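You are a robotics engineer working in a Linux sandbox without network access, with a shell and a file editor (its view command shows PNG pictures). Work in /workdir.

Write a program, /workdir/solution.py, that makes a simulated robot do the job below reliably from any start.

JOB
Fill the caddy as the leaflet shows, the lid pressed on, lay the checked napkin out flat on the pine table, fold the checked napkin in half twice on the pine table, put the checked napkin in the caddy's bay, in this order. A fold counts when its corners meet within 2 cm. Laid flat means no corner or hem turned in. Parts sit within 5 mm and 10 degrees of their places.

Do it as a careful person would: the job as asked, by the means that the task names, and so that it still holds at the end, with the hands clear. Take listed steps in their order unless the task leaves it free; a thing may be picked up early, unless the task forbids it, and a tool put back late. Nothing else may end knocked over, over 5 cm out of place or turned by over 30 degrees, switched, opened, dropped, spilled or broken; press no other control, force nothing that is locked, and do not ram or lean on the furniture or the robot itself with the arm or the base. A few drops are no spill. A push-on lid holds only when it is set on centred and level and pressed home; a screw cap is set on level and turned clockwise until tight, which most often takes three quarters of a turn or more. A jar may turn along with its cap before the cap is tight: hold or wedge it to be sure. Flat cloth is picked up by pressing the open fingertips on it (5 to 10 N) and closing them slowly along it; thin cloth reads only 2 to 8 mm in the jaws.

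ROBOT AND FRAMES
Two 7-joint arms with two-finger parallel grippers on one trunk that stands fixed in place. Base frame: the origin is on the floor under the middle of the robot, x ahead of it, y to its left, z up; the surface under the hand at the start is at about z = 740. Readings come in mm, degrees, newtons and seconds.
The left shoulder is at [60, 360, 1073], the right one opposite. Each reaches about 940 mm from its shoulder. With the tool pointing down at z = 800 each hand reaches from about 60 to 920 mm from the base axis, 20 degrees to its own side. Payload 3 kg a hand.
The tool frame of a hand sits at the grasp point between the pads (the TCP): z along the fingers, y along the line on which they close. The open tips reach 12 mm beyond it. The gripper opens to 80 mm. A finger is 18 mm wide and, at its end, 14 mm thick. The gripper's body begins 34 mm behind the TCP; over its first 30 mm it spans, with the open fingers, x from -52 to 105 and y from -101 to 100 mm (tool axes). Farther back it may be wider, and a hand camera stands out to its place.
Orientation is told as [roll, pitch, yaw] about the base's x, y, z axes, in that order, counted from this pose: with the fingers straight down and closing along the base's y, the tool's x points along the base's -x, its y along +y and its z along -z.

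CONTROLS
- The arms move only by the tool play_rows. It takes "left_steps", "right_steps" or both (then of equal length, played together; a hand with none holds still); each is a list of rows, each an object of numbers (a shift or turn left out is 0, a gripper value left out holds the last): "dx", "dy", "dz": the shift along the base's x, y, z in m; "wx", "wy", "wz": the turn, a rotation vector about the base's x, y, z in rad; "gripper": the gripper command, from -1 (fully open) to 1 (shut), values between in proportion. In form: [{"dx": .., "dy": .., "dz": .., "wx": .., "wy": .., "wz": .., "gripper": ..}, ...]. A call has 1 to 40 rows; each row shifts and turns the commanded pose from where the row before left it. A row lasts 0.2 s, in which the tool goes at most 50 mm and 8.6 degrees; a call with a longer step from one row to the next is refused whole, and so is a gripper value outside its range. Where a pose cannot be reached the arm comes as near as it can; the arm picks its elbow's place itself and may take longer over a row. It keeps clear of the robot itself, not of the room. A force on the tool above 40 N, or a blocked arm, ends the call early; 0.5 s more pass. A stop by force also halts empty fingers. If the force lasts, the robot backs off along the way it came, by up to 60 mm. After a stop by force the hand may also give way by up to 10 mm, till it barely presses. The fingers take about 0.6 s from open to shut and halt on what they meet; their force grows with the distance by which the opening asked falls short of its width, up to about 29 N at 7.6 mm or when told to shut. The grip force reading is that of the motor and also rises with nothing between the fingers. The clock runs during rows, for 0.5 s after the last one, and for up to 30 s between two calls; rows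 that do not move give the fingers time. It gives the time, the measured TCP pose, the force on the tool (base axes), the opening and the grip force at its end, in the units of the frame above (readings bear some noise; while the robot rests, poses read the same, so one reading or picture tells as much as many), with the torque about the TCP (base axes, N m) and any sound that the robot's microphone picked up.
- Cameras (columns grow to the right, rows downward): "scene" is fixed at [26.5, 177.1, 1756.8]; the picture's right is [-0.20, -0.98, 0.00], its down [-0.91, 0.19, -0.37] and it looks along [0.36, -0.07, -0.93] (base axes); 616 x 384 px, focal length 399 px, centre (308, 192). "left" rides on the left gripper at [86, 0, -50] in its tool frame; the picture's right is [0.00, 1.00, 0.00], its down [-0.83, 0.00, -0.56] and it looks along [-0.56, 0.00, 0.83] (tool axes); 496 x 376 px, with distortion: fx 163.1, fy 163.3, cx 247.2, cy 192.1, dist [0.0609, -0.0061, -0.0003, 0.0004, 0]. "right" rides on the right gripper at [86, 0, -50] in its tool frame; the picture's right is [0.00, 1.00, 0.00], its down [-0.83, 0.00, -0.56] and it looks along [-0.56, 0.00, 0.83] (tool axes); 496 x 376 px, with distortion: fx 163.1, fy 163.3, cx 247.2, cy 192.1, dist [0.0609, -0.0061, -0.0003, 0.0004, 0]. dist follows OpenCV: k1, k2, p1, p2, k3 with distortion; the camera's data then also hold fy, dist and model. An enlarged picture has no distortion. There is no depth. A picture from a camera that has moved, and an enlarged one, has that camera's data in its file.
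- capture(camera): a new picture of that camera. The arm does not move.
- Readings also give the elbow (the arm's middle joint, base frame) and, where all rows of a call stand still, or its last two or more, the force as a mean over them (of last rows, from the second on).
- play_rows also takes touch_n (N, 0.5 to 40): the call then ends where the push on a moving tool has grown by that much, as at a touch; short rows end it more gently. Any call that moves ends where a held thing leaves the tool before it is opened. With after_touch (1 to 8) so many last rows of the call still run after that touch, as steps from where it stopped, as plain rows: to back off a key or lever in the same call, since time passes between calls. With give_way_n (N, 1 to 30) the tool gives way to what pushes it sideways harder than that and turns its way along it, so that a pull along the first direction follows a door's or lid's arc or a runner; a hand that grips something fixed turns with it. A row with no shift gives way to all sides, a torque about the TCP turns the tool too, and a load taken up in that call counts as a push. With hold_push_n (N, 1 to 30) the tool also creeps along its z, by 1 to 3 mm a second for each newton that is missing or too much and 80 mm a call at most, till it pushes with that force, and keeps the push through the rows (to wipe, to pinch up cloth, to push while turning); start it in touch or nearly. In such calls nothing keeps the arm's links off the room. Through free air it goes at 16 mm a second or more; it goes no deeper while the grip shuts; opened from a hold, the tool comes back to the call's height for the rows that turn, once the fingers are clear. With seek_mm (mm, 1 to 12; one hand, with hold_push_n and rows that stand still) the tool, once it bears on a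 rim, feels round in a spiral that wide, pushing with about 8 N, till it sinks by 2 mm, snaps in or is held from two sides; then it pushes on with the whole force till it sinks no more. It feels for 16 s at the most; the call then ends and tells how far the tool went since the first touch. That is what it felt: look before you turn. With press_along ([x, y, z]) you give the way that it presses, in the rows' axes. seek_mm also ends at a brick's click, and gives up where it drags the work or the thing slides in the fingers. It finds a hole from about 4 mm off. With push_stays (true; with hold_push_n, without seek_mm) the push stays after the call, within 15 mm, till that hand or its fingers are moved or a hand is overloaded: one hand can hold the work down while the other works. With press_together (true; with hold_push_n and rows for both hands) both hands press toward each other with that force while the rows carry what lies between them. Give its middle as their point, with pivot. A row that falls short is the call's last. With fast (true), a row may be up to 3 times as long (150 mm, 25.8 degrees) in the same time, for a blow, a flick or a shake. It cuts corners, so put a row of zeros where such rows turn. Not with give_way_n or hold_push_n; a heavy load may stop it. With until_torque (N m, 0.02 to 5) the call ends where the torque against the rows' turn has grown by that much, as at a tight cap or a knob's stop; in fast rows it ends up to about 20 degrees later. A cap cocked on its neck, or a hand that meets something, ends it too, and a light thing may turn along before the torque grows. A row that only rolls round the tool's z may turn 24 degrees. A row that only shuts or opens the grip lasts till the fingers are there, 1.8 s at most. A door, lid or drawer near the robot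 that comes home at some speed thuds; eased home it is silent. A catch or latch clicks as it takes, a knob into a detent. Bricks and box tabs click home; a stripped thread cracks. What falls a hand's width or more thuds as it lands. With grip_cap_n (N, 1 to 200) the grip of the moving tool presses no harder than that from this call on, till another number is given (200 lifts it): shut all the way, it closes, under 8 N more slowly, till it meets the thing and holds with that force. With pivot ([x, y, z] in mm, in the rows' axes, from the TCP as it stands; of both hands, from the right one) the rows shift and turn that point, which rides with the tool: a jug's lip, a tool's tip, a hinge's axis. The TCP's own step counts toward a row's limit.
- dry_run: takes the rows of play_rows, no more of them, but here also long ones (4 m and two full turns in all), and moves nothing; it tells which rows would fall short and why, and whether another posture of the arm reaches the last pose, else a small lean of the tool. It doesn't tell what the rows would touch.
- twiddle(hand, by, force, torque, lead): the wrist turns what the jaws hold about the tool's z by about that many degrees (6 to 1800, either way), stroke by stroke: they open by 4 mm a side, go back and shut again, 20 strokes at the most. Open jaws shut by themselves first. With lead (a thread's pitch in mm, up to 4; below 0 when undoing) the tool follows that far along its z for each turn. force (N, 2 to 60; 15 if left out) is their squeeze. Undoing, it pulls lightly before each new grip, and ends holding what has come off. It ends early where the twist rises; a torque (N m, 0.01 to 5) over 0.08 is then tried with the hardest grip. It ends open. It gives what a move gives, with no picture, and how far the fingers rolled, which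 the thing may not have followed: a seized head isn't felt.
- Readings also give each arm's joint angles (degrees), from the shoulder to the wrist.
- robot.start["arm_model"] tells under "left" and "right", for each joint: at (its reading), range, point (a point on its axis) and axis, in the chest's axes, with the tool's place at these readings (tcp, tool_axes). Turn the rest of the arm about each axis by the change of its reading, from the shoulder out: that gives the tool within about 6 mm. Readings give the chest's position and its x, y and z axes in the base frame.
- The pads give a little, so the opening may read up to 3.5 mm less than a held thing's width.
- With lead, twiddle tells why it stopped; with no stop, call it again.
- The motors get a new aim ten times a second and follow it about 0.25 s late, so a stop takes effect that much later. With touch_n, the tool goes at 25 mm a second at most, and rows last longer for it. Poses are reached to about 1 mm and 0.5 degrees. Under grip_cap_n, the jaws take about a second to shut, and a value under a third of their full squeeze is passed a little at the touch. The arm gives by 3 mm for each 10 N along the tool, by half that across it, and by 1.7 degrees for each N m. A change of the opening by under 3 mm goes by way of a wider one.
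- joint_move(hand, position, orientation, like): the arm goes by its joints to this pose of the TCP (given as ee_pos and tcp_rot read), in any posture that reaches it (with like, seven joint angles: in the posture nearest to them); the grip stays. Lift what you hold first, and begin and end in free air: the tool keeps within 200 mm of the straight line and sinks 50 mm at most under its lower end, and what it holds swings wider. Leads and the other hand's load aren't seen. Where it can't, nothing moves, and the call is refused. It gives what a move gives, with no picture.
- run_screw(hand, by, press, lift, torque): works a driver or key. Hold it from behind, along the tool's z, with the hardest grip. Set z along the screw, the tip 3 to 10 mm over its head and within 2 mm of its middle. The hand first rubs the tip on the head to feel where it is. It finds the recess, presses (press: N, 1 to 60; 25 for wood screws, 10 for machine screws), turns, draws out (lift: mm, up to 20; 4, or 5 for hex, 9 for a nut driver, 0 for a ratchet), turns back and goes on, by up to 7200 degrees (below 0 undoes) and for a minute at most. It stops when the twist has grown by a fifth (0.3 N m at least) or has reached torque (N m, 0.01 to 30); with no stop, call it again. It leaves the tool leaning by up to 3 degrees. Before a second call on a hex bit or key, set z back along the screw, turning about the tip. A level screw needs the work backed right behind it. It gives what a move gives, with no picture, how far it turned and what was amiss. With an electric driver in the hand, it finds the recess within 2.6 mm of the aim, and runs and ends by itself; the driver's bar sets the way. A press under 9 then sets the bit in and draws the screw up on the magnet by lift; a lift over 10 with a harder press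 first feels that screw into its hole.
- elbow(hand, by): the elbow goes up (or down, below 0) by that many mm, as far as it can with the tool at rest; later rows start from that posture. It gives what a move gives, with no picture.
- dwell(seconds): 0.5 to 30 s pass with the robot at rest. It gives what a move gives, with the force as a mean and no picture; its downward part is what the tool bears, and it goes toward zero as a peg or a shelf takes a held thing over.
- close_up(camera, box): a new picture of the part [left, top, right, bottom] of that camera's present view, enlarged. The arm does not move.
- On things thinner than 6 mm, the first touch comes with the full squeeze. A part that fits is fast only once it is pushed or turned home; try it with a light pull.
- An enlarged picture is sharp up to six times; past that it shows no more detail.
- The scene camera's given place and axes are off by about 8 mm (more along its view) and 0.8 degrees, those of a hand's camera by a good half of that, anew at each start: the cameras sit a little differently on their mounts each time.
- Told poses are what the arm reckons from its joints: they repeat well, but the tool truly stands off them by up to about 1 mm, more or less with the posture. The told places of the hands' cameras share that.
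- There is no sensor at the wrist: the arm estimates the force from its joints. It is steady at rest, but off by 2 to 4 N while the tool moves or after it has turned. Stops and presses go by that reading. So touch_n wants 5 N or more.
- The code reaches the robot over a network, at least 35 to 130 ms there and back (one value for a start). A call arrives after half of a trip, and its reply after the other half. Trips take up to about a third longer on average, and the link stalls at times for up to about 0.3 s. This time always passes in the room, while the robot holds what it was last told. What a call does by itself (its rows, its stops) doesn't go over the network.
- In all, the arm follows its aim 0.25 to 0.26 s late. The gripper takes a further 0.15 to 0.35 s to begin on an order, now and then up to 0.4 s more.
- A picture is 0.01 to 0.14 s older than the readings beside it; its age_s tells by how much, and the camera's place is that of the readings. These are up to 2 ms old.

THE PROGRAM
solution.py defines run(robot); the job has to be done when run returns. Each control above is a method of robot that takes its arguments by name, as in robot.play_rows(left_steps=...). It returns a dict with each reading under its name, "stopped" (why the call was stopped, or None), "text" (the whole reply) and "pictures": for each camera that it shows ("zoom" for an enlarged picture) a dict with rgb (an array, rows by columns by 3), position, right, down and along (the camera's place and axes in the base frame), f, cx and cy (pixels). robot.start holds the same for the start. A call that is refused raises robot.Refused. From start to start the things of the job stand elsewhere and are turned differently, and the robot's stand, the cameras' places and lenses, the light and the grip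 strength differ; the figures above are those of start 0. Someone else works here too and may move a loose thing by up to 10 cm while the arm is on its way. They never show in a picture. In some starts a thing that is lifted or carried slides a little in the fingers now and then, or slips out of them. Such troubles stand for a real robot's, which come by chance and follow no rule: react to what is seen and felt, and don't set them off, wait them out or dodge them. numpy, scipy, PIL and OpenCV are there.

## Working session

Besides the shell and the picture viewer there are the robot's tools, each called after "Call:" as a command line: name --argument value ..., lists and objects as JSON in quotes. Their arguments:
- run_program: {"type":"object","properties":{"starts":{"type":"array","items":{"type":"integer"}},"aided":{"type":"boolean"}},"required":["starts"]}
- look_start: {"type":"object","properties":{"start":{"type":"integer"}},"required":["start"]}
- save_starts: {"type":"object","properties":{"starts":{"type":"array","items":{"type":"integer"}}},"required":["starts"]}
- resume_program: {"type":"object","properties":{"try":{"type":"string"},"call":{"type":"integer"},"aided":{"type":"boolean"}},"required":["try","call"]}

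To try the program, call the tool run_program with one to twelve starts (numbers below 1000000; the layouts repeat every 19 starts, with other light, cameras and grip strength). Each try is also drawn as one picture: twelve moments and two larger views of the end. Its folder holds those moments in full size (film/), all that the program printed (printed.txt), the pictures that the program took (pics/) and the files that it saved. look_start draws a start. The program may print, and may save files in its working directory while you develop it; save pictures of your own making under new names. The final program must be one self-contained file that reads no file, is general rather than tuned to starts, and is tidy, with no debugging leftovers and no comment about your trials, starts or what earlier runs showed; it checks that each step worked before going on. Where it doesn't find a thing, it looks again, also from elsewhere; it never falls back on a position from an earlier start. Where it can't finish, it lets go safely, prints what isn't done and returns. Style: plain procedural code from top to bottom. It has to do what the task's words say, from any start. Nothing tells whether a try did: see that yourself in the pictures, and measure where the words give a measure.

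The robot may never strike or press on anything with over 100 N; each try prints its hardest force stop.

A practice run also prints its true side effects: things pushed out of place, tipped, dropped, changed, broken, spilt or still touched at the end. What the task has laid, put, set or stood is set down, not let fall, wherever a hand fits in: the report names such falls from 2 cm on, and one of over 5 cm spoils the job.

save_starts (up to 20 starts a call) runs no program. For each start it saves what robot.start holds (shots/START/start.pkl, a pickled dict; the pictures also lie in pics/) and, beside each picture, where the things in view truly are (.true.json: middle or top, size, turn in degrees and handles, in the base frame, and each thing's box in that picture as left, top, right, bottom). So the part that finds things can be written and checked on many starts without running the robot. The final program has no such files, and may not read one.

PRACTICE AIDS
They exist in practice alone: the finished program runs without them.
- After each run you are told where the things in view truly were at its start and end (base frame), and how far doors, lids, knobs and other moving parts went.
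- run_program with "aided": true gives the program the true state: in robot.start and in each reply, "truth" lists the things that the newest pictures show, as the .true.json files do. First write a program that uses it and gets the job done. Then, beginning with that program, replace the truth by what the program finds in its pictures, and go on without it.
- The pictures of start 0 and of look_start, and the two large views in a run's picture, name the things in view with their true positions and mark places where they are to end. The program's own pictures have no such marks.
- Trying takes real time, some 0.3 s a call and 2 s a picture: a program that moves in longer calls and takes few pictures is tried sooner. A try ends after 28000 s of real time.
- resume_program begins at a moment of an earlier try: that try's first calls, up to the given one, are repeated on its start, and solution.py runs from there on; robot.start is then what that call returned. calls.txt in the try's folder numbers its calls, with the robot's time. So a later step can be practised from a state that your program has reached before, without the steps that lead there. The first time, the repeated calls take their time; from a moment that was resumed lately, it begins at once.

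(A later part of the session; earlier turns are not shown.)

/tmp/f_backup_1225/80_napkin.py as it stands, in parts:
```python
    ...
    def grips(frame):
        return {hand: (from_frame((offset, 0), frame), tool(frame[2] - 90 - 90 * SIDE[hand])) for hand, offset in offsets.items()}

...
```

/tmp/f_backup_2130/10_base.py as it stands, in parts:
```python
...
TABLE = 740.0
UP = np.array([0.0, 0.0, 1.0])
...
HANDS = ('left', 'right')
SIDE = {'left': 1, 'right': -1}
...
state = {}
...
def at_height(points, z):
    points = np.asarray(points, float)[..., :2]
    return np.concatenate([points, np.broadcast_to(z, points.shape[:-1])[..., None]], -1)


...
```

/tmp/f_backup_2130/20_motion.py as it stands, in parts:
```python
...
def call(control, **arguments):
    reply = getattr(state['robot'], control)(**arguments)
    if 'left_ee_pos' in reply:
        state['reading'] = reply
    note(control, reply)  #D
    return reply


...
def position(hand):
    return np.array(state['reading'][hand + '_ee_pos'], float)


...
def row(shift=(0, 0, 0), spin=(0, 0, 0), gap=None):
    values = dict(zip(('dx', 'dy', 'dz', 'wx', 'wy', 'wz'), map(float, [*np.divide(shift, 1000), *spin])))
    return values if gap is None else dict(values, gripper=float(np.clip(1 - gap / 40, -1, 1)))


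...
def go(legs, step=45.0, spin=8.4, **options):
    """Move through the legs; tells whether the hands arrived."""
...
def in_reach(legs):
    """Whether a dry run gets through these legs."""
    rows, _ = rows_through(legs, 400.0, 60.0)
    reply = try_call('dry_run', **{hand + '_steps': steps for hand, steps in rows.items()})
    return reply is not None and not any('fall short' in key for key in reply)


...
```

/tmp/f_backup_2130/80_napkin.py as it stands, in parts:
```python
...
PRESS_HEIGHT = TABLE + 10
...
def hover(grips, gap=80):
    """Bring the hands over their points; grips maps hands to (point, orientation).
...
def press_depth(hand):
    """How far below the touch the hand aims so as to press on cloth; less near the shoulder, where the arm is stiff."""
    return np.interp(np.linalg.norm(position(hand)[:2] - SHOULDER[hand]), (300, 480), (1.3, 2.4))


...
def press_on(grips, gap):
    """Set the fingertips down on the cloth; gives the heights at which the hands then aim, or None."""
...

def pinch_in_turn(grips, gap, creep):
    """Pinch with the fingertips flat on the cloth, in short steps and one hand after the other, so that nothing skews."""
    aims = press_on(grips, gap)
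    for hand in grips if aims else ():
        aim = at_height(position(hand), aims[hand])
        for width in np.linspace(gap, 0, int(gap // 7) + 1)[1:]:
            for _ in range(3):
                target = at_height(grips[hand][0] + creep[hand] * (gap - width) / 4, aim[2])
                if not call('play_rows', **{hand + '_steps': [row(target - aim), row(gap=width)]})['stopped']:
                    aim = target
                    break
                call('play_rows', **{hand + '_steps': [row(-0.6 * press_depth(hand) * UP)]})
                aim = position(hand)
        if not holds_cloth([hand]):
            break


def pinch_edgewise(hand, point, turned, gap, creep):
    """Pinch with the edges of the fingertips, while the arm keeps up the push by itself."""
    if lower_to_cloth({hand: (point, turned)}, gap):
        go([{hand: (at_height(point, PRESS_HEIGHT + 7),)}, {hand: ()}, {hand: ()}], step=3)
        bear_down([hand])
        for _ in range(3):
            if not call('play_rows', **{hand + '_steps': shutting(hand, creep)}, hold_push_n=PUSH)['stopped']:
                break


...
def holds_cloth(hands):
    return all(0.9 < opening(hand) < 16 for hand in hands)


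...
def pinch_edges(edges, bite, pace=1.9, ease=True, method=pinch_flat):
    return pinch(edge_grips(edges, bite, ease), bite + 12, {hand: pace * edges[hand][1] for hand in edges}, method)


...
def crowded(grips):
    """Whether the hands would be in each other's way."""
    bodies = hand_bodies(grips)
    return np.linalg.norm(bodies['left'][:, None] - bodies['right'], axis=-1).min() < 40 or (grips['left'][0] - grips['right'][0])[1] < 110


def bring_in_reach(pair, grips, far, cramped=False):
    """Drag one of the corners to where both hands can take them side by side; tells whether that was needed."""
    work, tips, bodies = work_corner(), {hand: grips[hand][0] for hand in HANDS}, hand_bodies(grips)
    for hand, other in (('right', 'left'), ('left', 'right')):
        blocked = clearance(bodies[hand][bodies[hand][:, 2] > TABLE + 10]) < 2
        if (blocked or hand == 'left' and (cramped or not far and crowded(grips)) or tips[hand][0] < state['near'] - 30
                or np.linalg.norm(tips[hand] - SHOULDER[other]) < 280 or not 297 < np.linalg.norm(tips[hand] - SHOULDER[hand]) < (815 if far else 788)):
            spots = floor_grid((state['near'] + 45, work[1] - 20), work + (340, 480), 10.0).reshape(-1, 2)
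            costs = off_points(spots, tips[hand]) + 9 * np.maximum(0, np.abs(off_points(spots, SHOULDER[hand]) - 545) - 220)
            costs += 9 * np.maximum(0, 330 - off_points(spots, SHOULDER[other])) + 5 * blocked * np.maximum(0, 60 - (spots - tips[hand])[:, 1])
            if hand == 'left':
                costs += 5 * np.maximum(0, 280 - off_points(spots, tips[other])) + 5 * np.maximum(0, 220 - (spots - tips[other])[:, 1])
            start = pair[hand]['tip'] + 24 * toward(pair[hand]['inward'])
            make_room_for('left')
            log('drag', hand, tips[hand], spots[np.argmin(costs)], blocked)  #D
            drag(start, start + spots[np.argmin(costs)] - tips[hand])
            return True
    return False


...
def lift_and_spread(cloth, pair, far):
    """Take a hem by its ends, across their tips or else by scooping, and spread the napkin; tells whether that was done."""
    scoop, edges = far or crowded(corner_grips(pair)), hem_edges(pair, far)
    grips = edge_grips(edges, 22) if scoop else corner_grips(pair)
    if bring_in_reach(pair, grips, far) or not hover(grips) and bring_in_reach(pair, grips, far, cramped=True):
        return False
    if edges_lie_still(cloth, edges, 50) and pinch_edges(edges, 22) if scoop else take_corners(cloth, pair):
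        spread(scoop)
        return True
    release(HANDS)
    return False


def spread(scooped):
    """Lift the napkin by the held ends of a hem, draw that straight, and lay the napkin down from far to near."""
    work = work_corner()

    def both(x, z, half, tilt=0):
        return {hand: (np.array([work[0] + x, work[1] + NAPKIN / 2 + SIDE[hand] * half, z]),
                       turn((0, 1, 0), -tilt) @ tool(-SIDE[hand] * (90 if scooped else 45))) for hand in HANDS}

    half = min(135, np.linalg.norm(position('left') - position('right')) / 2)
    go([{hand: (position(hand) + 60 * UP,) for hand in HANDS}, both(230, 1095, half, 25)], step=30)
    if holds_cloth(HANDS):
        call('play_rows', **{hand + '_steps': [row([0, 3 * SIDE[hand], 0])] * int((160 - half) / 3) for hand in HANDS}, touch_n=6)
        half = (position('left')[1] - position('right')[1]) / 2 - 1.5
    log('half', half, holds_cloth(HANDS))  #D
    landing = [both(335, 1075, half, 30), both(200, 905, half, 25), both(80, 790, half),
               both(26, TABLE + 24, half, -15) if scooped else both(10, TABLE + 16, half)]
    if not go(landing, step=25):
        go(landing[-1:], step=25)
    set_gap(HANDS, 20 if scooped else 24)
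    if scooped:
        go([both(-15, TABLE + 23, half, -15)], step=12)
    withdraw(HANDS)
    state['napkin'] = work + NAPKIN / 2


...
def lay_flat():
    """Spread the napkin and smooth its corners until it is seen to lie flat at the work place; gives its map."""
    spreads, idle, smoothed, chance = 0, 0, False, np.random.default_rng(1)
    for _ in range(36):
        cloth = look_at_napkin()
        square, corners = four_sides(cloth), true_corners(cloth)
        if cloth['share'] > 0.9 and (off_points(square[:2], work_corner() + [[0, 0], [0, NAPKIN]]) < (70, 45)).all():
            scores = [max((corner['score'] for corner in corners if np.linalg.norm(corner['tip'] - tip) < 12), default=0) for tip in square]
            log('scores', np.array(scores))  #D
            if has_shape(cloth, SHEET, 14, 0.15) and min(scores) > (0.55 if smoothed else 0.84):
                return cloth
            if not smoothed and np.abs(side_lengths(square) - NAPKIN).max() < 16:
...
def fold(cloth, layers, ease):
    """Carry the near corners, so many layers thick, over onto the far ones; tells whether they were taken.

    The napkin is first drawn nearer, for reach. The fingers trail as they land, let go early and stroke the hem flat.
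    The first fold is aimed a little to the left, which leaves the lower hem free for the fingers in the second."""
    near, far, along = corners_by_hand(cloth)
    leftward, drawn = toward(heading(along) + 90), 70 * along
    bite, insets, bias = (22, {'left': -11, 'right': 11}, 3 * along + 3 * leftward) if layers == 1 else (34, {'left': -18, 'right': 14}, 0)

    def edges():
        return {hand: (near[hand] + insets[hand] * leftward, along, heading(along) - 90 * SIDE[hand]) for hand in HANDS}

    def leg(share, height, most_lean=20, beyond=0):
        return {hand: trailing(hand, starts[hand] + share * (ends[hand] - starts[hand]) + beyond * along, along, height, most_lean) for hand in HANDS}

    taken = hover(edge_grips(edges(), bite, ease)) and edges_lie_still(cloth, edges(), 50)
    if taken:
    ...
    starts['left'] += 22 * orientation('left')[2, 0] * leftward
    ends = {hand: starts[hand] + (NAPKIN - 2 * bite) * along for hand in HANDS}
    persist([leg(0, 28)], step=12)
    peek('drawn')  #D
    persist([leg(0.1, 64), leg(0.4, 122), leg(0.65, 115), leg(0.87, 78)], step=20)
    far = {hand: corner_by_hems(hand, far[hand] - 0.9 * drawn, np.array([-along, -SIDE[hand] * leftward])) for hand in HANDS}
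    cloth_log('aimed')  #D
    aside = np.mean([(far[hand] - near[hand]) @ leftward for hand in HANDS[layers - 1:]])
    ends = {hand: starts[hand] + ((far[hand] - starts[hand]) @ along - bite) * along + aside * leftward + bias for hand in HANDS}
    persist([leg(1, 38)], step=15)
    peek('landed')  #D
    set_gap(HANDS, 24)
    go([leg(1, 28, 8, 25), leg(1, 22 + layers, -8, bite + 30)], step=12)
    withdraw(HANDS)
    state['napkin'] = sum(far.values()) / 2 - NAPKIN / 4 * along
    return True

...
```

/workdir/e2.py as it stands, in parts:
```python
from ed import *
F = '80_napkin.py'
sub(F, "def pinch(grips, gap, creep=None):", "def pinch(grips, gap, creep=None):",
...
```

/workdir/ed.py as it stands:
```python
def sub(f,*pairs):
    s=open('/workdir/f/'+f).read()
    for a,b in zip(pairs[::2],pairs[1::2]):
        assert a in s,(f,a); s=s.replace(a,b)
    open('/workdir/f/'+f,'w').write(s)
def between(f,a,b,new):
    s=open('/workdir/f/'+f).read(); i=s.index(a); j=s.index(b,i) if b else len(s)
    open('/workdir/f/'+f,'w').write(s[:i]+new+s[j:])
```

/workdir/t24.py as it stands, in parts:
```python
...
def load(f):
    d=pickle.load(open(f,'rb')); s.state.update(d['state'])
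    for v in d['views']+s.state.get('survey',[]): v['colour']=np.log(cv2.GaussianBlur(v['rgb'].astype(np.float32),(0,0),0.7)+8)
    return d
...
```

```bash
cd /workdir && cat f/70_cloth_vis.py; cat f/05_debug.py; cat ev.py; cat x15.py; cat rs.py; cat mk.sh
```

```text
# ---------------------------------------------------------------- finding the napkin

NAPKIN = 320.0
CHECK = NAPKIN / 14
CLOTH_TOP = TABLE + 1.5


def disc(radius):
    return cv2.getStructuringElement(cv2.MORPH_ELLIPSE, (2 * radius + 1, 2 * radius + 1))


def napkin_map(view, middle, half, raised=0.0, in_bay=False):
    """The napkin as seen from above, in cells of 1 mm, or None: its mask, its outline and how red it is."""
    low = np.round(middle[:2]) - half
    grid = floor_grid(low, low + 2 * half, 1.0)
    pixels = project(view, at_height(grid, CLOTH_TOP + raised))
    colour, seen = sample(view, pixels)
    for z in (TABLE + 30,) if in_bay else (TABLE, TABLE + 30, TABLE + 70):
        local = to_frame(on_plane(view, pixels, z), state['caddy'])
        if in_bay:
            seen &= np.abs(local - BAY).max(-1) < 125
        else:
            seen &= (np.abs(local) - CADDY_HALF).max(-1) > 2 if z < TABLE + 50 else np.abs(local - WELLS['chili'][:2]).max(-1) > 22
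    red, yellow = tints(colour)
    checks = cv2.morphologyEx((seen & (red - yellow > 0.45)).astype(np.uint8), cv2.MORPH_OPEN, disc(1))
    around = seen & (cv2.dilate(checks, disc(22)) == 0) & (cv2.dilate(checks, disc(50)) > 0)
    within = (cv2.morphologyEx(checks, cv2.MORPH_CLOSE, disc(10)) > 0) & (cv2.dilate(checks, disc(2)) == 0)
    if within.sum() < 60 or around.sum() < 300:
        return None
    pale = yellow < (np.median(yellow[around]) + np.median(yellow[within])) / 2
    mask = seen & (pale | (red - yellow > 0.3)) & (cv2.dilate(checks, disc(24)) > 0)
    mask = cv2.morphologyEx(cv2.morphologyEx(mask.astype(np.uint8), cv2.MORPH_CLOSE, disc(1)), cv2.MORPH_OPEN, disc(2))
    outline = max(cv2.findContours(mask, cv2.RETR_EXTERNAL, cv2.CHAIN_APPROX_NONE)[0], key=cv2.contourArea)
    mask = cv2.drawContours(np.zeros_like(mask), [outline], -1, 1, -1)
    free = cv2.erode(seen.astype(np.uint8), disc(3), borderValue=0)[outline[:, 0, 1], outline[:, 0, 0]] > 0
    return {'low': low, 'mask': mask.astype(np.float32), 'outline': outline[:, 0, ::-1] + low, 'free': free, 'redness': red,
            'middle': grid[mask > 0].mean(0), 'share': cv2.contourArea(outline) / NAPKIN ** 2}


def map_values(cloth, layer, points):
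    cells = (points - cloth['low'])[..., ::-1].astype(np.float32)
    return cv2.remap(cloth[layer], cells.reshape(len(cells), -1, 2), None, cv2.INTER_LINEAR).reshape(points.shape[:-1])


def corner_scores(cloth, frames):
    """How much each frame (x, y, turn of the diagonal, skew, two stretches) looks like a true corner, from 0 to 1.

    A true corner has two straight hems, and checks that begin at them. Also tells whether they begin with a red
    stripe, going along the clockwise hem and along the other."""
    ways = [frames[:, 4 + k, None] * toward(frames[:, 2] + side * (45 + frames[:, 3])).T for k, side in enumerate((-1, 1))]

    def values(layer, spots):
        return map_values(cloth, layer, frames[:, None, :2] + spots[:, :1] * ways[0][:, None] + spots[:, 1:] * ways[1][:, None])

    squares = floor_grid((0, 0), (4, 4), 1).reshape(-1, 2)
    squares = np.repeat(squares[squares.sum(1) < 5], 4, 0)
    redness = values('redness', (squares + np.resize([[0.25, 0.25], [0.25, 0.75], [0.75, 0.25], [0.75, 0.75]], squares.shape)) * CHECK / 2)
    redness = (redness - redness.mean(1, keepdims=True)) / (redness.std(1, keepdims=True) + 0.02)
    stripes = np.array([[0, 0], [0, 1], [1, 0], [1, 1]])
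    dyed = ((squares + stripes[:, None]) % 2).sum(-1)
    pattern = np.array([0.0, 0.2, 1.0])[dyed]
    pattern = (pattern - pattern.mean(1, keepdims=True)) / pattern.std(1, keepdims=True)
    match = redness @ pattern.T / len(squares)
    along = np.arange(3.0, 40.0, 3.0)
    hem = lambda off: np.concatenate([np.c_[along, 0 * along + off], np.c_[0 * along + off, along]])
    edges = (values('mask', hem(2.5)) - values('mask', hem(-2.5))).reshape(len(frames), 2, -1).mean(2)
    return np.maximum(match.max(1), 0) * np.sqrt(np.maximum(edges, 0).prod(1)), stripes[match.argmax(1)]


def fit_corner(cloth, tip, inward):
    random = np.random.default_rng(1)
    mean, spread = np.array([*tip, inward, 0, 1, 1]), np.array([4, 4, 8, 4, 0.05, 0.05])
    for _ in range(9):
        frames = mean + spread * random.normal(size=(250, 6))
        scores, _ = corner_scores(cloth, frames)
        scores -= 0.0005 * frames[:, 3] ** 2 + 2 * ((frames[:, 4:] - 1) ** 2).sum(1)
        best = frames[np.argsort(-scores)[:20]]
        mean, spread = best.mean(0), 0.3 * spread + 0.8 * best.std(0)
    score, dyed = corner_scores(cloth, mean[None])
    return {'tip': mean[:2], 'inward': mean[2], 'score': score[0], 'dyed': dyed[0], 'frame': mean}


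def outline_corners(cloth):
    """The outline's sharp bends, each fitted as a corner, the truest first."""
    points, arm = cloth['outline'].astype(float), 22
    ahead, behind = np.roll(points, -arm, 0) - points, np.roll(points, arm, 0) - points
    ahead, behind = (way / np.maximum(np.linalg.norm(way, axis=1, keepdims=True), 1) for way in (ahead, behind))
    inward = ahead + behind
    sharp = (ahead * behind).sum(1) - 2 * (map_values(cloth, 'mask', (points + 6 * inward)[:, None])[:, 0] < 0.5)
    corners = []
    while sharp.max() > -0.72 and len(corners) < 12:
        best = np.argmax(sharp)
        corners.append(fit_corner(cloth, points[best] - 2 * unit(inward[best]), heading(inward[best])))
        sharp[np.linalg.norm(points - points[best], axis=1) < 22] = -2
    return sorted(corners, key=lambda corner: -corner['score'])


def four_sides(cloth):
    """Corners of the straight-sided figure that the outline follows: near right, near left, far left, far right."""
    points = cloth['outline'].astype(np.float32)
    centre, _, angle = cv2.minAreaRect(points)
    local = (points - centre) @ np.array([toward(wrap(angle, 90)), toward(wrap(angle, 90) + 90)]).T
    local /= np.abs(local).max(0)
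    lines = []
    for axis, sign in ((1, -1), (0, -1), (1, 1), (0, 1)):
        side = points[sign * local[:, axis] > 1.15 * np.abs(local[:, 1 - axis])]
        dx, dy, x, y = cv2.fitLine(side if len(side) > 1 else points, cv2.DIST_L1, 0, 0.01, 0.01).ravel()
        lines.append([-dy, dx, dx * y - dy * x])
    lines = np.array(lines, float)
    return np.array([np.linalg.lstsq(lines[[k, k - 3], :2], lines[[k, k - 3], 2], rcond=None)[0] for k in range(4)])


def side_lengths(corners):
    """Near, left, far and right."""
    return np.linalg.norm(corners - np.roll(corners, -1, 0), axis=1)


def off_outline(cloth, points):
    """How far each of these points is from the cloth's outline."""
    return np.linalg.norm(np.asarray(points)[:, None] - cloth['outline'], axis=-1).min(1)


def unevenness(cloth, corners):
    """How far the outline strays from the straight sides between these corners."""
    return off_outline(cloth, np.linspace(corners, np.roll(corners, -1, 0), 30).reshape(-1, 2)).max()


def weave_evenness(cloth, corners):
    """How evenly the checks run between these corners: near 1 on one smooth layer, near 0 where a flap lies on top."""
    width, length = side_lengths(corners).reshape(2, 2).mean(0)
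    shares = floor_grid((14, 14), (max(length, 60) - 14, max(width, 60) - 14), 1.0) / (length, width)
    near, far = (corners[right] + shares[..., 1:] * (corners[left] - corners[right]) for right, left in ((0, 1), (3, 2)))
    redness = map_values(cloth, 'redness', near + shares[..., :1] * (far - near))
    least = 1.0
    for steps in np.indices(redness.shape):
        waves = [cv2.blur((redness - redness.mean()) * wave(2 * np.pi * steps / CHECK), (23, 23)) for wave in (np.cos, np.sin)]
        strength = np.hypot(*waves)[11:-11, 11:-11]
        least = min(least, strength.min() / (np.median(strength) + 1e-6))
    return least


import time  #D
def log(*a):  #D
    with open('log.txt', 'a') as f: print('%6.1f' % state['reading']['t'], *[str(np.round(np.array(x, float), 2).tolist()).replace(' ', '') if isinstance(x, (np.ndarray, float, np.floating)) else x for x in a], file=f)  #D
def note(control, reply):  #D
    state['n'] = state.get('n', 0) + 1  #D
    if 'truth' in reply: state.setdefault('truth', {}).update({t['name']: t for t in reply['truth']})  #D
    if control == 'dry_run':  #D
        if any('fall short' in k for k in reply): log('   dry', reply['text'][:200].replace('\n', ' '))  #D
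    elif 'left_ee_pos' in reply and control != 'close_up':  #D
        extra = {k: v for k, v in reply.items() if not k.startswith(('left_', 'right_', 'chest')) and 'joints allow' not in k and k not in ('t', 'text', 'pictures', 'truth', 'stopped')}  #D
        s = ' '.join('%s%s%s F%s g%s' % (h[0].upper(), reply[h + '_ee_pos'], reply[h + '_tcp_rot'], reply[h + '_contact_force'], '%s j%d,%d,%d' % (reply[h + '_finger_gap'], *reply[h + '_joint angles'][:3])) for h in ('left', 'right') if np.abs(np.subtract(state.get('was' + h, 0), reply[h + '_ee_pos'] + [reply[h + '_finger_gap']])).max() > 0.9)  #D
        for h in ('left', 'right'): state['was' + h] = reply[h + '_ee_pos'] + [reply[h + '_finger_gap']]  #D
        log('   #%d' % state['n'], s.replace(', ', ','), (reply['stopped'] or '').split(';')[0].replace('stopped in ', '').replace('the force on the tool', 'force')[:90], extra or '', *[l for l in reply['text'].split('\n') if l.startswith('heard')])  #D
def keep(tag, **data):  #D
    import pickle; state['kept'] = state.get('kept', 0) + 1  #D
    def slim(x): return {k: slim(v) for k, v in x.items() if k != 'colour'} if isinstance(x, dict) else [slim(v) for v in x] if isinstance(x, list) else x  #D
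    pickle.dump(slim(dict(data, state={k: v for k, v in state.items() if k not in ('robot', 'reading')})), open('k%02d_%s.pkl' % (state['kept'], tag), 'wb'))  #D
def cloth_log(tag):  #D
    n = state.get('truth', {}).get('checked napkin', {})  #D
    log('TRUE', tag, str(np.array(n.get('own_corners', [])).astype(int).tolist()).replace(', ', ','), n.get('lies_open'), n.get('top_z'))  #D
def peek(tag):  #D
    call('close_up', camera='left', box=[60, 60, 436, 345]); cloth_log(tag); log(opening('left'), opening('right'))  #D
import sys,glob,re
# one line of events per run
for d in sorted(glob.glob('runs/'+sys.argv[1]+'*')):
    out=[]
    for l in open(d+'/log.txt'):
        w=l.split()
        if len(w)<2: continue
        if w[1] in('FILLED','FLAT','DONE','GIVEUP'): out.append('%s@%d'%(w[1],float(w[0])))
        elif w[1]=='STROKED': out.append('stroked')
        elif w[1]=='FOLDED': out.append('F'+w[2])
        elif w[1]=='pairs': out.append('|'+(w[2].split(':')[0] if len(w)>2 else '-'))
        elif w[1]=='pinch': out.append('p'+'/'.join('%.0f'%float(x) for x in w[2:-2])+w[-2][0]+w[-1])
        elif w[1]=='drag': out.append('drag'+w[2][0].upper())
        elif w[1]=='half': out.append('h%d%s'%(float(w[2]),'' if w[3]=='True' else 'LOST'))
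        elif w[1]=='scores': out.append('sc')
        elif w[1]=='not': out.append('?')
        elif w[1]=='TRUE' and w[2]=='look': out.append('<%d>'%(100*float(w[-2])))
    print(d[5:],' '.join(out)); print()
def experiment(robot):
    begin(robot)
    T = {t['name']: t for t in robot.start['truth']}
    state['truth'] = dict(T); state['limit'] = 330
    state['variant'] = variant()
    try:
        calibrate('right'); calibrate('left')
        top = max(t['centre'][1] for n, t in state['truth'].items() if ('shaker' in n and 'board' not in n or 'pot' in n))
        state['first caddy'] = np.array([0, top + 122 - 215, 0])
        state['near'] = state['caddy'][0] - 225
        log('FILLED', state['near'], work_corner())
        state['napkin'] = work_corner() + (150, 80)
        cloth = lay_flat()
        log('FLAT')
        cloth = fold_twice(cloth)
        if cloth and put_in_bay(cloth): log('DONE')
        else: log('GIVEUP check')
    except GiveUp as reason:
        log('GIVEUP', reason)
import pickle, os
V = {}
def restore_state(robot, path):
    state.update(pickle.load(open('/workdir/runs/' + path, 'rb'))['state']); state.update(robot=robot, reading=robot.start)
    for v in state.get('survey', []): v['colour'] = np.log(cv2.GaussianBlur(v['rgb'].astype(np.float32), (0, 0), 0.7) + 8)
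def variant():
    for k in range(100):
        try: os.close(os.open('/workdir/cnt/%d' % k, os.O_CREAT | os.O_EXCL)); return k
        except FileExistsError: pass
def run(robot):
    try: experiment(robot)
    except Exception:
        import traceback; log('CRASH', traceback.format_exc()); print('CRASH', traceback.format_exc()[-200:])
#!/bin/bash
# mk.sh [main file] : dev build;  mk.sh final : without the #D lines
cd /workdir
if [ "$1" = final ]; then cat f/[1-9]*.py | grep -v '#D$' > solution.py
else cat f/10_base.py f/05_debug.py f/[2-8]*.py ${1:-f/90_main.py} > solution.py; fi
python3 -c "import solution" && wc -l solution.py; date
```

```bash
cd /workdir && ls; ls shots | head -30; python3 - <<'E'
import json,glob
for s in range(19):
    fs=glob.glob('shots/%d/pics/*scene*.true.json'%s) or glob.glob('shots/%d/**/*scene*.true.json'%s,recursive=True)
    if not fs: print(s,'none'); continue
    d=json.load(open(fs[0]))
    d=d if isinstance(d,list) else d.get('things',d)
    T={t['name']:t for t in d}
    if s==0: print(list(T)); print([T[k] for k in T if 'leaflet' in k])
    c=[T[k] for k in T if 'caddy' in k][0]; l=[T[k] for k in T if 'leaflet' in k]
    g=lambda t:t.get('centre',t.get('middle'))
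    print(s,[round(x) for x in g(c)],[[round(x) for x in g(t)]+[t.get('size'),t.get('turn',t.get('yaw_deg'))] for t in l])
E
```

```text
b.sh
chk.py
cl.sh
cnt
dev.py
e1.py
e2.py
e3.py
ed.py
ev.py
f
fh.py
flat.py
fo.py
fs.py
hm.py
hp.py
ids.py
kin.py
lg.sh
looks.py
m.py
mk.sh
mm.py
pics
pk.py
pp.py
ps.py
rs.py
runs
sh.sh
sheet.py
shots
solution.py
src
start0
t1.py
t10.py
t11.py
t12.py
t13.py
t14.py
t15.py
t16.py
t17.py
t18.py
t19.py
t2.py
t20.py
t21.py
t22.py
t23.py
t24.py
t25.py
t26.py
t27.py
t28.py
t29.py
t3.py
t30.py
t31.py
t32.py
t33.py
t34.py
t4.py
t5.py
t6.py
t7.py
t8.py
t9.py
util.py
v
wv.py
x1.py
x10.py
x11.py
x12.py
x13.py
x14.py
x15.py
x2.py
x3.py
x4.py
x5.py
x6.py
x7.py
x8.py
x9.py
0
1
10
11
12
13
14
15
16
17
18
2
3
4
5
6
7
8
9
['supper caddy', 'chili shaker', 'salt shaker', 'pepper shaker', 'butter pot', 'butter pot lid', 'checked napkin', 'pine table', "caddy's bay", 'shaker board', 'caddy leaflet']
[{'name': 'caddy leaflet', 'centre': [846.0, 238.0, 873.0], 'size': [420.0, 193.0, 265.0], 'yaw': -90.0, 'tilt': 0, 'foot_top_z': [740.0, 1005.0], 'box': [137, 0, 312, 111]}]
0 [495, -41, 755] [[846, 238, 873, [420.0, 193.0, 265.0], None]]
1 [545, -141, 755] [[917, 127, 873, [420.0, 193.0, 265.0], None]]
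2 [595, -91, 755] []
3 [495, -141, 755] [[890, 123, 873, [420.0, 193.0, 265.0], None]]
4 [544, -106, 755] []
5 [586, -82, 755] []
6 [548, -150, 755] [[899, 111, 873, [420.0, 193.0, 265.0], None]]
7 [545, -41, 755] [[893, 189, 873, [420.0, 193.0, 265.0], None]]
8 [545, -91, 755] [[904, 130, 873, [420.0, 193.0, 265.0], None]]
9 [547, -180, 755] [[865, 54, 873, [420.0, 193.0, 265.0], None]]
10 [543, -201, 755] [[866, 28, 873, [420.0, 193.0, 265.0], None]]
11 [539, -142, 755] []
12 [595, -41, 755] []
13 [495, 9, 755] [[824, 240, 873, [420.0, 193.0, 265.0], None]]
14 [595, -91, 755] []
15 [595, -71, 755] [[910, 131, 873, [420.0, 193.0, 265.0], None]]
16 [545, -191, 755] [[897, 65, 873, [420.0, 193.0, 265.0], None]]
17 [546, -88, 755] []
18 [547, -158, 755] [[889, 107, 873, [420.0, 193.0, 265.0], None]]
```

```bash
cd /workdir && cat ed.py && python3 - <<'E'
from ed import *
F='80_napkin.py'
between(F,'def pinch_in_turn(','def pinch_edgewise(','''def pinch_in_turn(grips, gap, creep):
    """Pinch with the fingertips flat on the cloth, in short steps and one hand after the other, so that nothing skews.

    A stop takes the push off both hands, so each one that is still open presses on again."""
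    waiting = list(grips) if press_on(grips, gap) else []
    while waiting:
        hand, aim = waiting[0], position(waiting[0])[:2]
        for width in np.linspace(gap, 0, int(gap // 7) + 1)[1:]:
            for _ in range(3):
                target = grips[hand][0] + creep[hand] * (gap - width) / 4
                if not call('play_rows', **{hand + '_steps': [row(at_height(target - aim, 0)), row(gap=width)]})['stopped']:
                    aim = target
                    break
                call('play_rows', **{other + '_steps': [row(-(0.6 if other == hand else 1) * press_depth(other) * UP)] for other in waiting})
                aim = position(hand)[:2]
        waiting = waiting[1:] if holds_cloth([hand]) else []


''')
sub(F,"and pinch_edges(edges, 22) if scoop","and pinch_edges(edges, 22, method=pinch_in_turn) if scoop",
"""    if bring_in_reach(pair, grips, far) or not hover(grips) and bring_in_reach(pair, grips, far, cramped=True):
        return False
""","""    if bring_in_reach(pair, grips, far):
        return False
    cramped = ['left'] if not hover(grips) else [hand for hand in HANDS if not in_reach([{hand: (at_height(grips[hand][0], PRESS_HEIGHT),)}])]
    if cramped and bring_in_reach(pair, grips, far, cramped):
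        return False
""",
"def bring_in_reach(pair, grips, far, cramped=False):","def bring_in_reach(pair, grips, far, cramped=()):",
"if (blocked or hand == 'left' and (cramped or not far and crowded(grips)) or tips","if (blocked or hand in cramped or hand == 'left' and not far and crowded(grips) or tips",
"""    landing = [both(335, 1075, half, 30), both(200, 905, half, 25), both(80, 790, half),
               both(26, TABLE + 24, half, -15) if scooped else both(10, TABLE + 16, half)]
""","""    landing = [both(min(365, state['first caddy'][0] + 232 - work[0]), 1070, half, 42), both(205, 905, half, 25), both(75, 790, half),
               both(20, TABLE + 24, half, -15) if scooped else both(10, TABLE + 16, half)]
""",
"go([both(-15, TABLE + 23, half, -15)], step=12)","go([both(-21, TABLE + 23, half, -15)], step=12)",
"""    bite, insets, bias = (22, {'left': -11, 'right': 11}, 3 * along + 3 * leftward) if layers == 1 else (34, {'left': -18, 'right': 14}, 0)
""","""    bite, insets = (22, {'left': -11, 'right': 11}) if layers == 1 else (34, {'left': -18, 'right': 14})
    bias = {hand: (layers == 1) * ((1 + 5 * SIDE[hand]) * along + 3 * leftward) for hand in HANDS}
""",
"aside * leftward + bias for hand","aside * leftward + bias[hand] for hand",
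"for _ in range(36):","for _ in range(60):")
E
grep -n "cramped" f/80_napkin.py; sed -n '/^def slide_to/,/^def strip_place/p' f/80_napkin.py >/dev/null; W=220 ./lg.sh 066_start162 150 330 | head -60
```

```text
def sub(f,*pairs):
    s=open('/workdir/f/'+f).read()
    for a,b in zip(pairs[::2],pairs[1::2]):
        assert a in s,(f,a); s=s.replace(a,b)
    open('/workdir/f/'+f,'w').write(s)
def between(f,a,b,new):
    s=open('/workdir/f/'+f).read(); i=s.index(a); j=s.index(b,i) if b else len(s)
    open('/workdir/f/'+f,'w').write(s[:i]+new+s[j:])
349:def bring_in_reach(pair, grips, far, cramped=()):
354:        if (blocked or hand in cramped or hand == 'left' and not far and crowded(grips) or tips[hand][0] < state['near'] - 30
385:    cramped = ['left'] if not hover(grips) else [hand for hand in HANDS if not in_reach([{hand: (at_height(grips[hand][0], PRESS_HEIGHT),)}])]
386:    if cramped and bring_in_reach(pair, grips, far, cramped):
 151.1 #116 R[535,-154,844.9][0,-0.1,19.5] F[-1.5,-0.3,0.6] g80.1 j-21,24,42 
 151.1 elbow right [-22,24,43,132,-31,33,26] [254.2, -377, 1336.1]
 152.8 #117 {'right hand out of reach, approached as far as the arm can': 'row 1'}
 152.8 still 0.86
 152.8 final pepper [534.66,-154.53,747.26] [0,0,1] 0.85
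 154.8 #119 R[534.2,-155.7,825.3][0,0,20.1] F[-1.3,1.1,1.8] g53.9 j21,20,1 
 156.5 #120 R[535,-153.4,797.5][0,0,20.1] F[0.5,-0.5,0.8] g53.9 j21,24,1 
 158.3 #121 R[535.2,-153.6,796.9][0,0,20.1] F[0.9,-0.1,0.6] g31.2 j21,24,1 
 158.3 hold right 0.41 [0,0,-1]
 159.8 #123 R[534.7,-153.9,872.7][0,0,20] F[-1.2,-1.3,-1.2] g31.2 j20,13,2 
 161.6 #124 R[572.8,-306.9,871.5][-0.1,0.1,10.1] F[0.1,-0.6,-2.2] g31.2 j10,13,-3 
 161.6 confirm [0.33,0.08,-0.05] 0.78
 161.6 grip pepper 0.64 0.73 [-1.79,-0.1,-1.57] [0.04,0,0]
 162.9 #127 R[572.7,-307.6,825.1][-0.1,0,10.1] F[0.3,-1.6,-3.7] g31.2 j9,20,-3 
 163.7 #128 
 165.8 #129 R[572.4,-306.6,796.4][-0.1,0,10.1] F[0.5,-0.8,-0.1] g31.2 j9,24,-2 row 1 (right hand): force changed by as much as was asked {'stopped in row 1 (right hand)': "the force on the tool changed by as much as was 
 165.8 lowered pepper [-0.04,0.64,0.76]
 167.1 #130 R[572.4,-306.6,796.4][-0.1,0,10.1] F[0.4,-0.7,-0.3] g42.2 j9,24,-2 
 169.2 #131 R[571.7,-306.5,866.3][0.4,-0.1,10.1] F[0.4,0.6,0.7] g80.1 j9,14,-3 
 169.2 is pepper [0.34,0.76,0.34]
 172.2 #133 R[398.9,20.6,916.2][-0.3,-8,6.5] F[-2.3,0.9,-0.6] g80.1 j36,5,12 
 174.8 #135 R[423.6,-3.2,915.7][0,-8,86.6] F[-0.6,3.1,6.5] g80.1 j23,5,19 
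 174.8 inspect chili [423.13,22.71,740.9] [0,0,1] 0.77
 174.8 is chili [0.31,0.31,0.77]
 174.8 hold right 0.35 [0,0,-1]
 177.8 #138 R[422.7,22.9,839.2][0,0.1,49.8] F[0.8,1.6,3.7] g80.1 j35,19,10 
 177.8 still 0.73
 177.8 final chili [422.99,22.8,741.09] [0,0,1] 0.75
 179.4 #140 R[422.9,22.9,819.3][0,0.1,49.9] F[0.7,2.5,4.8] g53.9 j35,22,10 
 181.1 #141 R[423.4,22.8,791.2][0,0.1,49.9] F[-0.2,0.2,-1.3] g53.9 j36,26,8 
 182.4 #142 R[423.4,22.8,791.2][0,0.1,49.9] F[-0.5,0.2,-1.6] g31.2 j36,26,8 
 182.4 hold right 0.39 [-0,-0,-1]
 184 #144 R[422.8,22,872.1][0,-0.1,49.9] F[-0.4,0.4,-3.4] g31.2 j34,15,12 
 186.9 #145 R[521.6,-310,871.4][-0.3,-0.2,10.2] F[-0.8,-1.5,-4.5] g31.2 j11,7,-5 
 186.9 confirm [-0.64,-0.04,0.09] 0.89
 186.9 grip chili 0.79 0.78 [0.13,-0.39,-0.76] [0.02,0,0]
 188.3 #148 R[520,-310.8,826.5][0.2,0.1,10] F[-0.5,-1.9,-6.3] g31.2 j10,14,-4 
 189 #149 R[521.1,-310.4,825.4][0.2,0.1,10] F[-0.2,-1.7,-6.2] g31.2 j10,14,-4 
 191.1 #150 R[520.2,-310.2,797.2][-0.2,0.1,9.9] F[-0.5,-1.1,1.8] g31.2 j13,19,-5 row 1 (right hand): force changed by as much as was asked {'stopped in row 1 (right hand)': "the force on the tool changed by as much as wa
 191.1 lowered chili [-0.34,0.46,1.09]
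 192.4 #151 R[520.2,-310.2,797.2][-0.2,0.1,9.9] F[-0.2,-0.9,0.6] g42.2 j13,19,-5 
 194 #152 R[520.3,-310.5,866.7][-0.2,0.5,9.9] F[-0.4,-0.5,-0.2] g80.1 j14,7,-8 
 194 is chili [0.32,0.32,0.77]
 195.9 #154 R[333.3,-421.5,874.8][0.2,11.5,32.9] F[-0.7,0.4,4.5] g80.1 j2,-18,-15 
 198.1 #156 R[333.1,-374.9,876.7][-0.4,12.4,-32.1] F[-1.2,-3.4,-0.5] g80.1 j2,-18,-8 
 198.1 inspect pot [370.21,-399.49,740.7] [0,0,1] 0.87
 198.1 is pot [0.93]
 198.1 hold right 11.99 [0,0,-1]
 200.7 #159 R[370,-400,824.8][0.1,-0.3,-9.8] F[0.7,-0.7,-1.1] g80.1 j3,-2,-11 
 200.7 still 0.96
 200.7 final pot [370.26,-399.42,740.61] [0,0,1] 0.86
 202.4 #161 R[369.9,-399.2,805.9][0.1,0.2,-10.3] F[0.2,-1.4,-0.5] g64 j4,2,-10 
 204.1 #162 R[370.2,-399.1,777.9][0.1,0.2,-9.8] F[-0.4,-2.1,0.2] g64 j-1,10,0 
 206 #163 R[370,-399.1,777.8][0.2,0.2,-9.9] F[-0.9,-2.2,0.5] g41.1 j-1,10,0 
 206 hold right 33.41 [-0,0,-1]
 207.6 #165 R[370.4,-399.4,858.9][0,0.1,-9.9] F[-1.8,-1.1,0.4] g41.1 j6,-12,-17 
 209.2 #166 R[467.5,-313.1,858.6][0.2,0.1,-49.9] F[-0.3,-3.9,-2.5] g41.1 j13,2,-6 
 209.2 confirm [2.27,-1.16,-0.77] 0.59
 209.2 grip pot 0.9 0.89 [-0.38,0.35,0.31] [0.01,0,0]
 210.6 #169 R[467.9,-314.9,813.3][0.1,0.1,-49.8] F[-0.9,-3.9,-2.9] g41.1 j12,10,-5 
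```

```bash
cd /workdir && python3 ev.py 066_start162; grep -n "pairs" runs/066_start162/log.txt | head -12; grep -n -A22 "pairs" runs/066_start162/log.txt | sed -n '24,75p' | cut -c1-230
```

```text
066_start162 FILLED@247 <33> <33> |30n p2/2f408 h128 <90> sc |119f p2/0f636 <89> sc |80f p2/2f715 h147 <94> sc <96> sc FLAT@392 p2/2f343 <50> F1 <49> p2/6f340 <26> F2 <26> stroked <26> p2f606 <37> |39n p2/2e365 h157 <60> |60f p0/0f417 <61> |62f p0/0f418 <61> |60f p0/0f418 <61> |62f p0/0f419 <61> |63f dragL GIVEUP@782

231: 255.2 pairs 30n:439,240-505,8 22n:439,240-505,8 5n:441,234-513,20
258: 297.4 pairs 119f:699,349-706,22 119f:699,349-706,22 78f:706,22-401,40 36f:705,32-395,36
280: 327.4 pairs 80f:711,29-405,37 76f:690,348-711,29 62f:697,350-702,31 39f:708,38-399,34
462: 600.8 pairs 39n:408,347-595,101 9n:405,424-520,142
489: 651.1 pairs 60f:468,430-660,171 38f:467,422-668,170 36f:668,170-406,9 34n:385,360-422,33
508: 675.6 pairs 62f:470,429-661,170 44f:470,421-668,169 42f:668,169-410,7 35n:385,360-422,32
527: 701.5 pairs 60f:470,429-661,166 42f:668,169-410,7 41f:467,421-668,169 35n:385,359-423,32
552: 731.1 pairs 62f:470,429-662,169 44f:469,421-669,170 43f:669,170-410,8 34n:385,359-422,32
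571: 756.5 pairs 63f:470,429-662,170 45f:471,421-669,170 44f:669,170-412,9 34n:385,359-423,32
--
258: 297.4 pairs 119f:699,349-706,22 119f:699,349-706,22 78f:706,22-401,40 36f:705,32-395,36
259- 301.4    #237 L[694.3,334.9,820.0][-2.3,0.0,-89.2] F[0.7,-0.1,-0.7] g79.6 j-32,44,37  
260- 301.4    elbow left [-32.0,44.0,38.0,104.0,-36.0,47.0,-65.0] [312.2, 459.1, 1255.1]
261- 302.9    #238   {'left hand out of reach, approached as far as the arm can': 'row 1'}
262- 307.0    #239 R[701.4,37.9,819.2][2.1,0.0,91.1] F[1.3,2.1,5.3] g80.1 j31,56,0  
263- 307.0    still left 108 [1.0,1.0,1.41]
264- 307.0    still right 111 [1.0,1.0,1.41]
265- 309.1    #242 L[694.9,334.6,764.2][-1.9,0.0,-88.6] F[1.3,-0.9,0.1] g33.4 j-5,43,8 R[701.4,36.9,765.9][1.4,0.5,91.2] F[-0.8,3.0,8.4] g33.9 j31,62,0  
266- 311.4    #243 L[695.9,335.2,753.1][-1.6,0.0,-88.6] F[-1.1,-1.0,4.2] g33.2 j-5,44,8 R[701.7,36.6,753.3][1.1,0.2,91.2] F[-2.7,2.0,12.5] g33.9 j31,63,0  
267- 311.4    press 0.1 0.3
268- 313.8    #244 L[680.6,334.3,753.8][-1.5,-0.1,-89.2] F[2.1,-2.9,4.8] g2.0 j-6,42,8 R[686.1,36.2,753.5][1.6,0.0,90.8] F[2.2,4.1,12.3] g4.0 j31,60,0  
269- 314.7    #245   
270- 316.6    #246 L[679.2,335.5,766.5][-1.8,-0.1,-89.1] F[0.8,-2.1,0.4] g2.0 j-6,40,8 R[684.0,36.0,765.9][1.9,0.1,91.4] F[1.0,2.9,4.7] g0.0 j31,59,0 row 2 (right hand): the held thing left the tool {'stopped in row 2 (right hand)
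271- 316.6 pinch 2.0 0.0 flat 636
272- 318.1    #247 L[679.2,335.5,766.5][-1.8,-0.1,-89.1] F[0.7,-1.7,0.6] g24.0 j-6,40,8 R[684.0,35.9,765.9][1.9,0.1,91.4] F[1.5,3.0,4.7] g24.0 j31,59,0  
273- 319.8    #248 L[679.1,335.3,850.1][-1.8,-0.1,-89.1] F[1.0,-1.3,-0.3] g24.0 j-8,30,10 R[683.8,36.0,850.3][1.9,0.1,91.4] F[1.7,1.7,4.1] g24.0 j31,50,1  
274- 324.5    #249 R[401.6,-539.0,1049.4][-0.1,0.0,-9.9] F[0.7,-5.4,-2.1] g80.1 j-2,-29,-24  
275- 327.4    #250 L[589.7,180.9,1039.9][0.2,15.0,-0.1] F[0.7,1.1,-0.9] g80.1 j11,12,6  
276- 327.4 TRUE look [[699,342,746],[705,33,750],[403,52,741],[390,316,754]] 0.89 760.0
277- 327.4 corners 711,29>138:94/01 697,350>-131:85/01 386,320>-41:81/00 399,34>33:67/10
278- 327.4 scores [0.0,0.81,0.86,0.94]
279- 327.4 QUAD [[407.0,24.0],[390.0,323.0],[697.0,352.0],[703.0,27.0]] [300.0,308.0,324.0,296.0] [8.0,0.0,2.0,4.0] 8.02 0.92 weave 0.0
280: 327.4 pairs 80f:711,29-405,37 76f:690,348-711,29 62f:697,350-702,31 39f:708,38-399,34
281- 333.6    #257 L[697.2,34.0,819.2][-2.2,0.0,179.7] F[2.1,-2.8,-0.3] g80.1 j7,52,26  
282- 337.9    #258 R[419.6,35.5,820.7][2.2,-0.1,-0.6] F[1.9,-4.2,-1.3] g80.1 j35,22,11  
283- 337.9    still left 100 [1.0,2.83,4.0]
284- 337.9    still right 109 [1.0,2.0,3.18]
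285- 340.0    #261 L[697.9,34.4,763.8][-2.2,-0.1,179.3] F[1.3,-2.8,-0.3] g34.3 j8,58,24 R[418.8,36.2,764.0][2.0,0.3,-0.6] F[0.9,-4.3,-1.4] g33.9 j37,31,8  
286- 342.2    #262 L[697.9,33.9,753.3][-1.9,0.0,179.3] F[-0.3,-0.6,5.2] g34.1 j8,59,24 R[419.0,37.1,753.5][2.0,0.2,-0.6] F[0.0,-6.0,5.8] g34.1 j38,33,8  
287- 342.2    press 0.3 0.5
288- 344.7    #263 L[697.5,51.8,755.2][-1.8,0.3,179.4] F[1.0,-3.2,7.9] g1.5 j6,57,24 R[419.7,55.5,754.0][2.0,-0.2,-0.5] F[3.9,-6.5,5.8] g2.0 j40,34,7  
289- 345.6    #264   
290- 346.8    #265 L[697.1,53.0,765.7][-2.0,0.0,179.4] F[2.2,-2.7,0.4] g1.5 j6,56,24 R[418.5,55.9,766.1][1.9,0.0,-0.4] F[2.7,-4.2,-2.3] g2.0 j39,32,8  
291- 346.8 pinch 1.5 2.0 flat 715
292- 350.3    #266 L[622.9,312.2,1094.5][24.9,-0.2,-89.7] F[0.0,-1.2,-0.5] g1.3 j-22,-9,27 R[624.6,41.9,1095.5][-25.1,-0.1,89.6] F[0.3,1.8,3.7] g2.0 j25,15,13  
293- 352.4    #267 L[624.1,325.7,1094.2][24.8,-0.3,-90.1] F[-0.2,-4.0,-0.3] g1.3 j-22,-9,25 R[623.3,28.0,1096.3][-24.9,0.0,90.0] F[0.4,3.4,1.2] g2.0 j24,13,13 row 7 (left hand): force changed by as much as was asked {'stopped in r
294- 352.4 half 147.35 True
295- 357.7    #268 L[418.0,324.9,764.8][-15.0,0.1,-90.2] F[2.2,-2.3,-0.6] g1.3 j-23,19,24 R[419.5,28.7,763.4][14.8,0.1,90.1] F[1.2,3.1,1.5] g1.8 j15,37,28  
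296- 359.0    #269 L[419.1,324.8,764.9][-15.1,0.1,-90.2] F[2.4,0.5,-2.5] g20.2 j-23,20,24 R[420.5,28.2,763.2][14.8,0.1,90.1] F[0.9,0.1,2.0] g19.8 j14,37,28  
297- 360.4    #270 L[378.3,323.2,762.6][-14.9,0.1,-89.7] F[1.7,0.6,-1.5] g20.2 j-24,17,24 R[377.9,28.6,763.3][15.1,0.1,90.1] F[1.8,-0.7,2.5] g19.8 j15,35,30  
298- 362.8    #271 L[377.8,324.3,850.0][-14.8,0.1,-89.8] F[2.1,0.3,-0.2] g20.2 j-28,-4,35 R[378.1,29.0,849.7][15.2,0.1,90.1] F[1.8,-0.5,0.6] g19.8 j9,23,37  
299- 366.7    #272 R[399.9,-539.3,1049.5][0.1,-0.2,-10.1] F[1.5,-4.5,-6.5] g80.1 j-39,-28,11  
300- 369.6    #273 L[587.6,176.0,1038.7][0.0,15.1,0.1] F[-0.3,2.1,-0.9] g80.1 j-20,15,42  
301- 369.6 TRUE look [[711,289,741],[395,327,747],[367,17,741],[662,-27,747]] 0.94 757.0
302- 369.6 corners 393,331>-49:94/10 665,-29>125:78/01 714,289>-145:85/11 362,16>31:69/00
--
462: 600.8 pairs 39n:408,347-595,101 9n:405,424-520,142
463- 603.6    #419 L[479.7,337.4,820.1][-0.1,20.2,-23.1] F[1.4,0.7,-0.3] g80.1 j-23,18,27  {'stops so far': '5, the hardest at 41 N'}
464- 605.3    #420 L[425.2,339.6,811.1][-0.1,20.1,-23.1] F[1.3,1.2,-0.3] g80.1 j-24,12,27  {'stops so far': '5, the hardest at 41 N'}
465- 610.4    #421 R[584.9,112.0,819.4][-0.1,-0.2,129.1] F[1.2,2.6,1.4] g80.1 j32,46,11  {'stops so far': '5, the hardest at 41 N'}
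466- 610.4    still left 98 [1.0,1.41,2.89]
```

```bash
cd /workdir && sed -n '489,507p' runs/066_start162/log.txt | cut -c1-330
```

```text
 651.1 pairs 60f:468,430-660,171 38f:467,422-668,170 36f:668,170-406,9 34n:385,360-422,33
 654.4    #447 L[475.7,416.0,820.7][-2.3,0.0,-52.8] F[1.9,2.4,-0.8] g79.6 j-40,12,29  {'stops so far': '5, the hardest at 41 N'}
 655.3    #448 L[472.7,416.5,819.4][-2.3,-0.1,-52.7] F[3.1,1.0,-2.1] g79.6 j-40,12,29  {'stops so far': '5, the hardest at 41 N'}
 660.1    #449 R[653.7,179.1,821.2][1.9,-13.0,127.0] F[1.3,5.2,3.4] g79.6 j37,78,7  {'stops so far': '5, the hardest at 41 N'}
 660.1    still left 91 [5.83,11.31,16.3]
 660.1    still right 96 [2.83,3.8,5.55]
 661.7    #452 L[473.0,416.5,785.3][-1.7,0.2,-52.7] F[2.1,2.0,0.2] g33.9 j-34,18,21 R[652.6,177.7,802.5][1.8,-12.9,127.0] F[2.4,3.8,3.3] g34.3 j35,79,11  {'right hand out of reach, approached as far as the arm can': 'row 2 (row 2: the arm is stretched; short by 18.0 mm and 0.0 degrees)', 'stops so far': '5, the hardest at 41 N'}
 662.5    #453 L[473.0,416.7,774.2][-1.7,0.2,-52.6] F[2.4,1.2,-0.5] g33.9 j-32,20,19 R[652.2,177.9,794.3][1.8,-12.9,127.0] F[2.8,3.8,3.3] g34.3 j36,81,11  {'right hand out of reach, approached as far as the arm can': 'row 1 (row 1: the arm is stretched; short by 10.0 mm and 0.0 degrees)', 'stops so far': '5, the hardest at 41 N'
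 663.2    #454 L[473.8,416.2,769.8][-2.4,0.0,-52.6] F[2.7,0.3,0.1] g33.9 j-33,21,19 R[651.9,176.4,786.2][1.8,-12.9,127.0] F[1.4,4.2,3.9] g34.3 j36,82,11  {'right hand out of reach, approached as far as the arm can': 'row 1 (row 1: the arm is stretched; short by 8.0 mm and 0.0 degrees)', 'stops so far': '5, the hardest at 41 N'}
 664.0    #455 L[473.6,416.4,766.6][-2.0,-0.2,-52.7] F[1.6,1.4,-0.9] g33.9 j-32,22,18 R[651.3,176.0,782.2][1.9,-12.9,127.0] F[2.0,4.3,4.0] g34.3 j35,81,11  {'right hand out of reach, approached as far as the arm can': 'row 1 (row 1: the arm is stretched; short by 8.0 mm and 0.0 degrees)', 'stops so far': '5, the hardest at 41 N'
 665.3    #456 L[473.6,416.5,766.6][-2.0,-0.2,-52.7] F[1.4,1.2,-0.5] g0.0 j-32,22,18 R[651.3,176.0,782.2][1.9,-12.9,127.0] F[2.1,4.2,4.0] g0.0 j35,81,11  {'stops so far': '5, the hardest at 41 N'}
 666.2    #457 L[473.1,416.3,779.7][-2.0,-0.2,-52.7] F[2.7,1.9,-0.3] g0.0 j-34,19,21 R[651.1,176.0,794.4][1.9,-12.9,126.9] F[1.3,4.0,4.2] g0.0 j35,77,11  {'stops so far': '5, the hardest at 41 N'}
 666.2 pinch 0.0 0.0 flat 417
 667.6    #458 L[473.1,416.3,779.9][-2.0,-0.2,-52.7] F[2.8,2.3,-1.8] g24.0 j-34,19,21 R[651.0,176.0,794.6][1.9,-12.9,127.0] F[1.7,3.9,4.5] g24.0 j35,77,11  {'stops so far': '5, the hardest at 41 N'}
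 668.9    #459 L[472.6,416.6,849.7][-2.0,-0.2,-52.6] F[2.9,2.4,-1.1] g24.0 j-43,6,34 R[651.0,176.2,850.7][1.9,-12.9,127.0] F[1.5,3.4,4.4] g24.0 j34,69,12  {'stops so far': '5, the hardest at 41 N'}
 673.7    #460 R[400.3,-540.3,1048.9][0.4,-0.2,-10.0] F[2.5,-3.5,-5.9] g80.1 j-8,-28,-18  {'stops so far': '5, the hardest at 41 N'}
 675.6    #461 L[540.2,220.3,1039.1][0.3,15.0,0.2] F[1.9,2.8,-1.1] g80.1 j-29,3,44  {'stops so far': '5, the hardest at 41 N'}
 675.6 TRUE look [[410,3,745],[466,240,740],[466,412,741],[665,166,746]] 0.61 766.0
 675.6 corners 470,429>-92:84/10 385,360>-12:80/00 668,169>164:70/00 408,0>80:46/01
```

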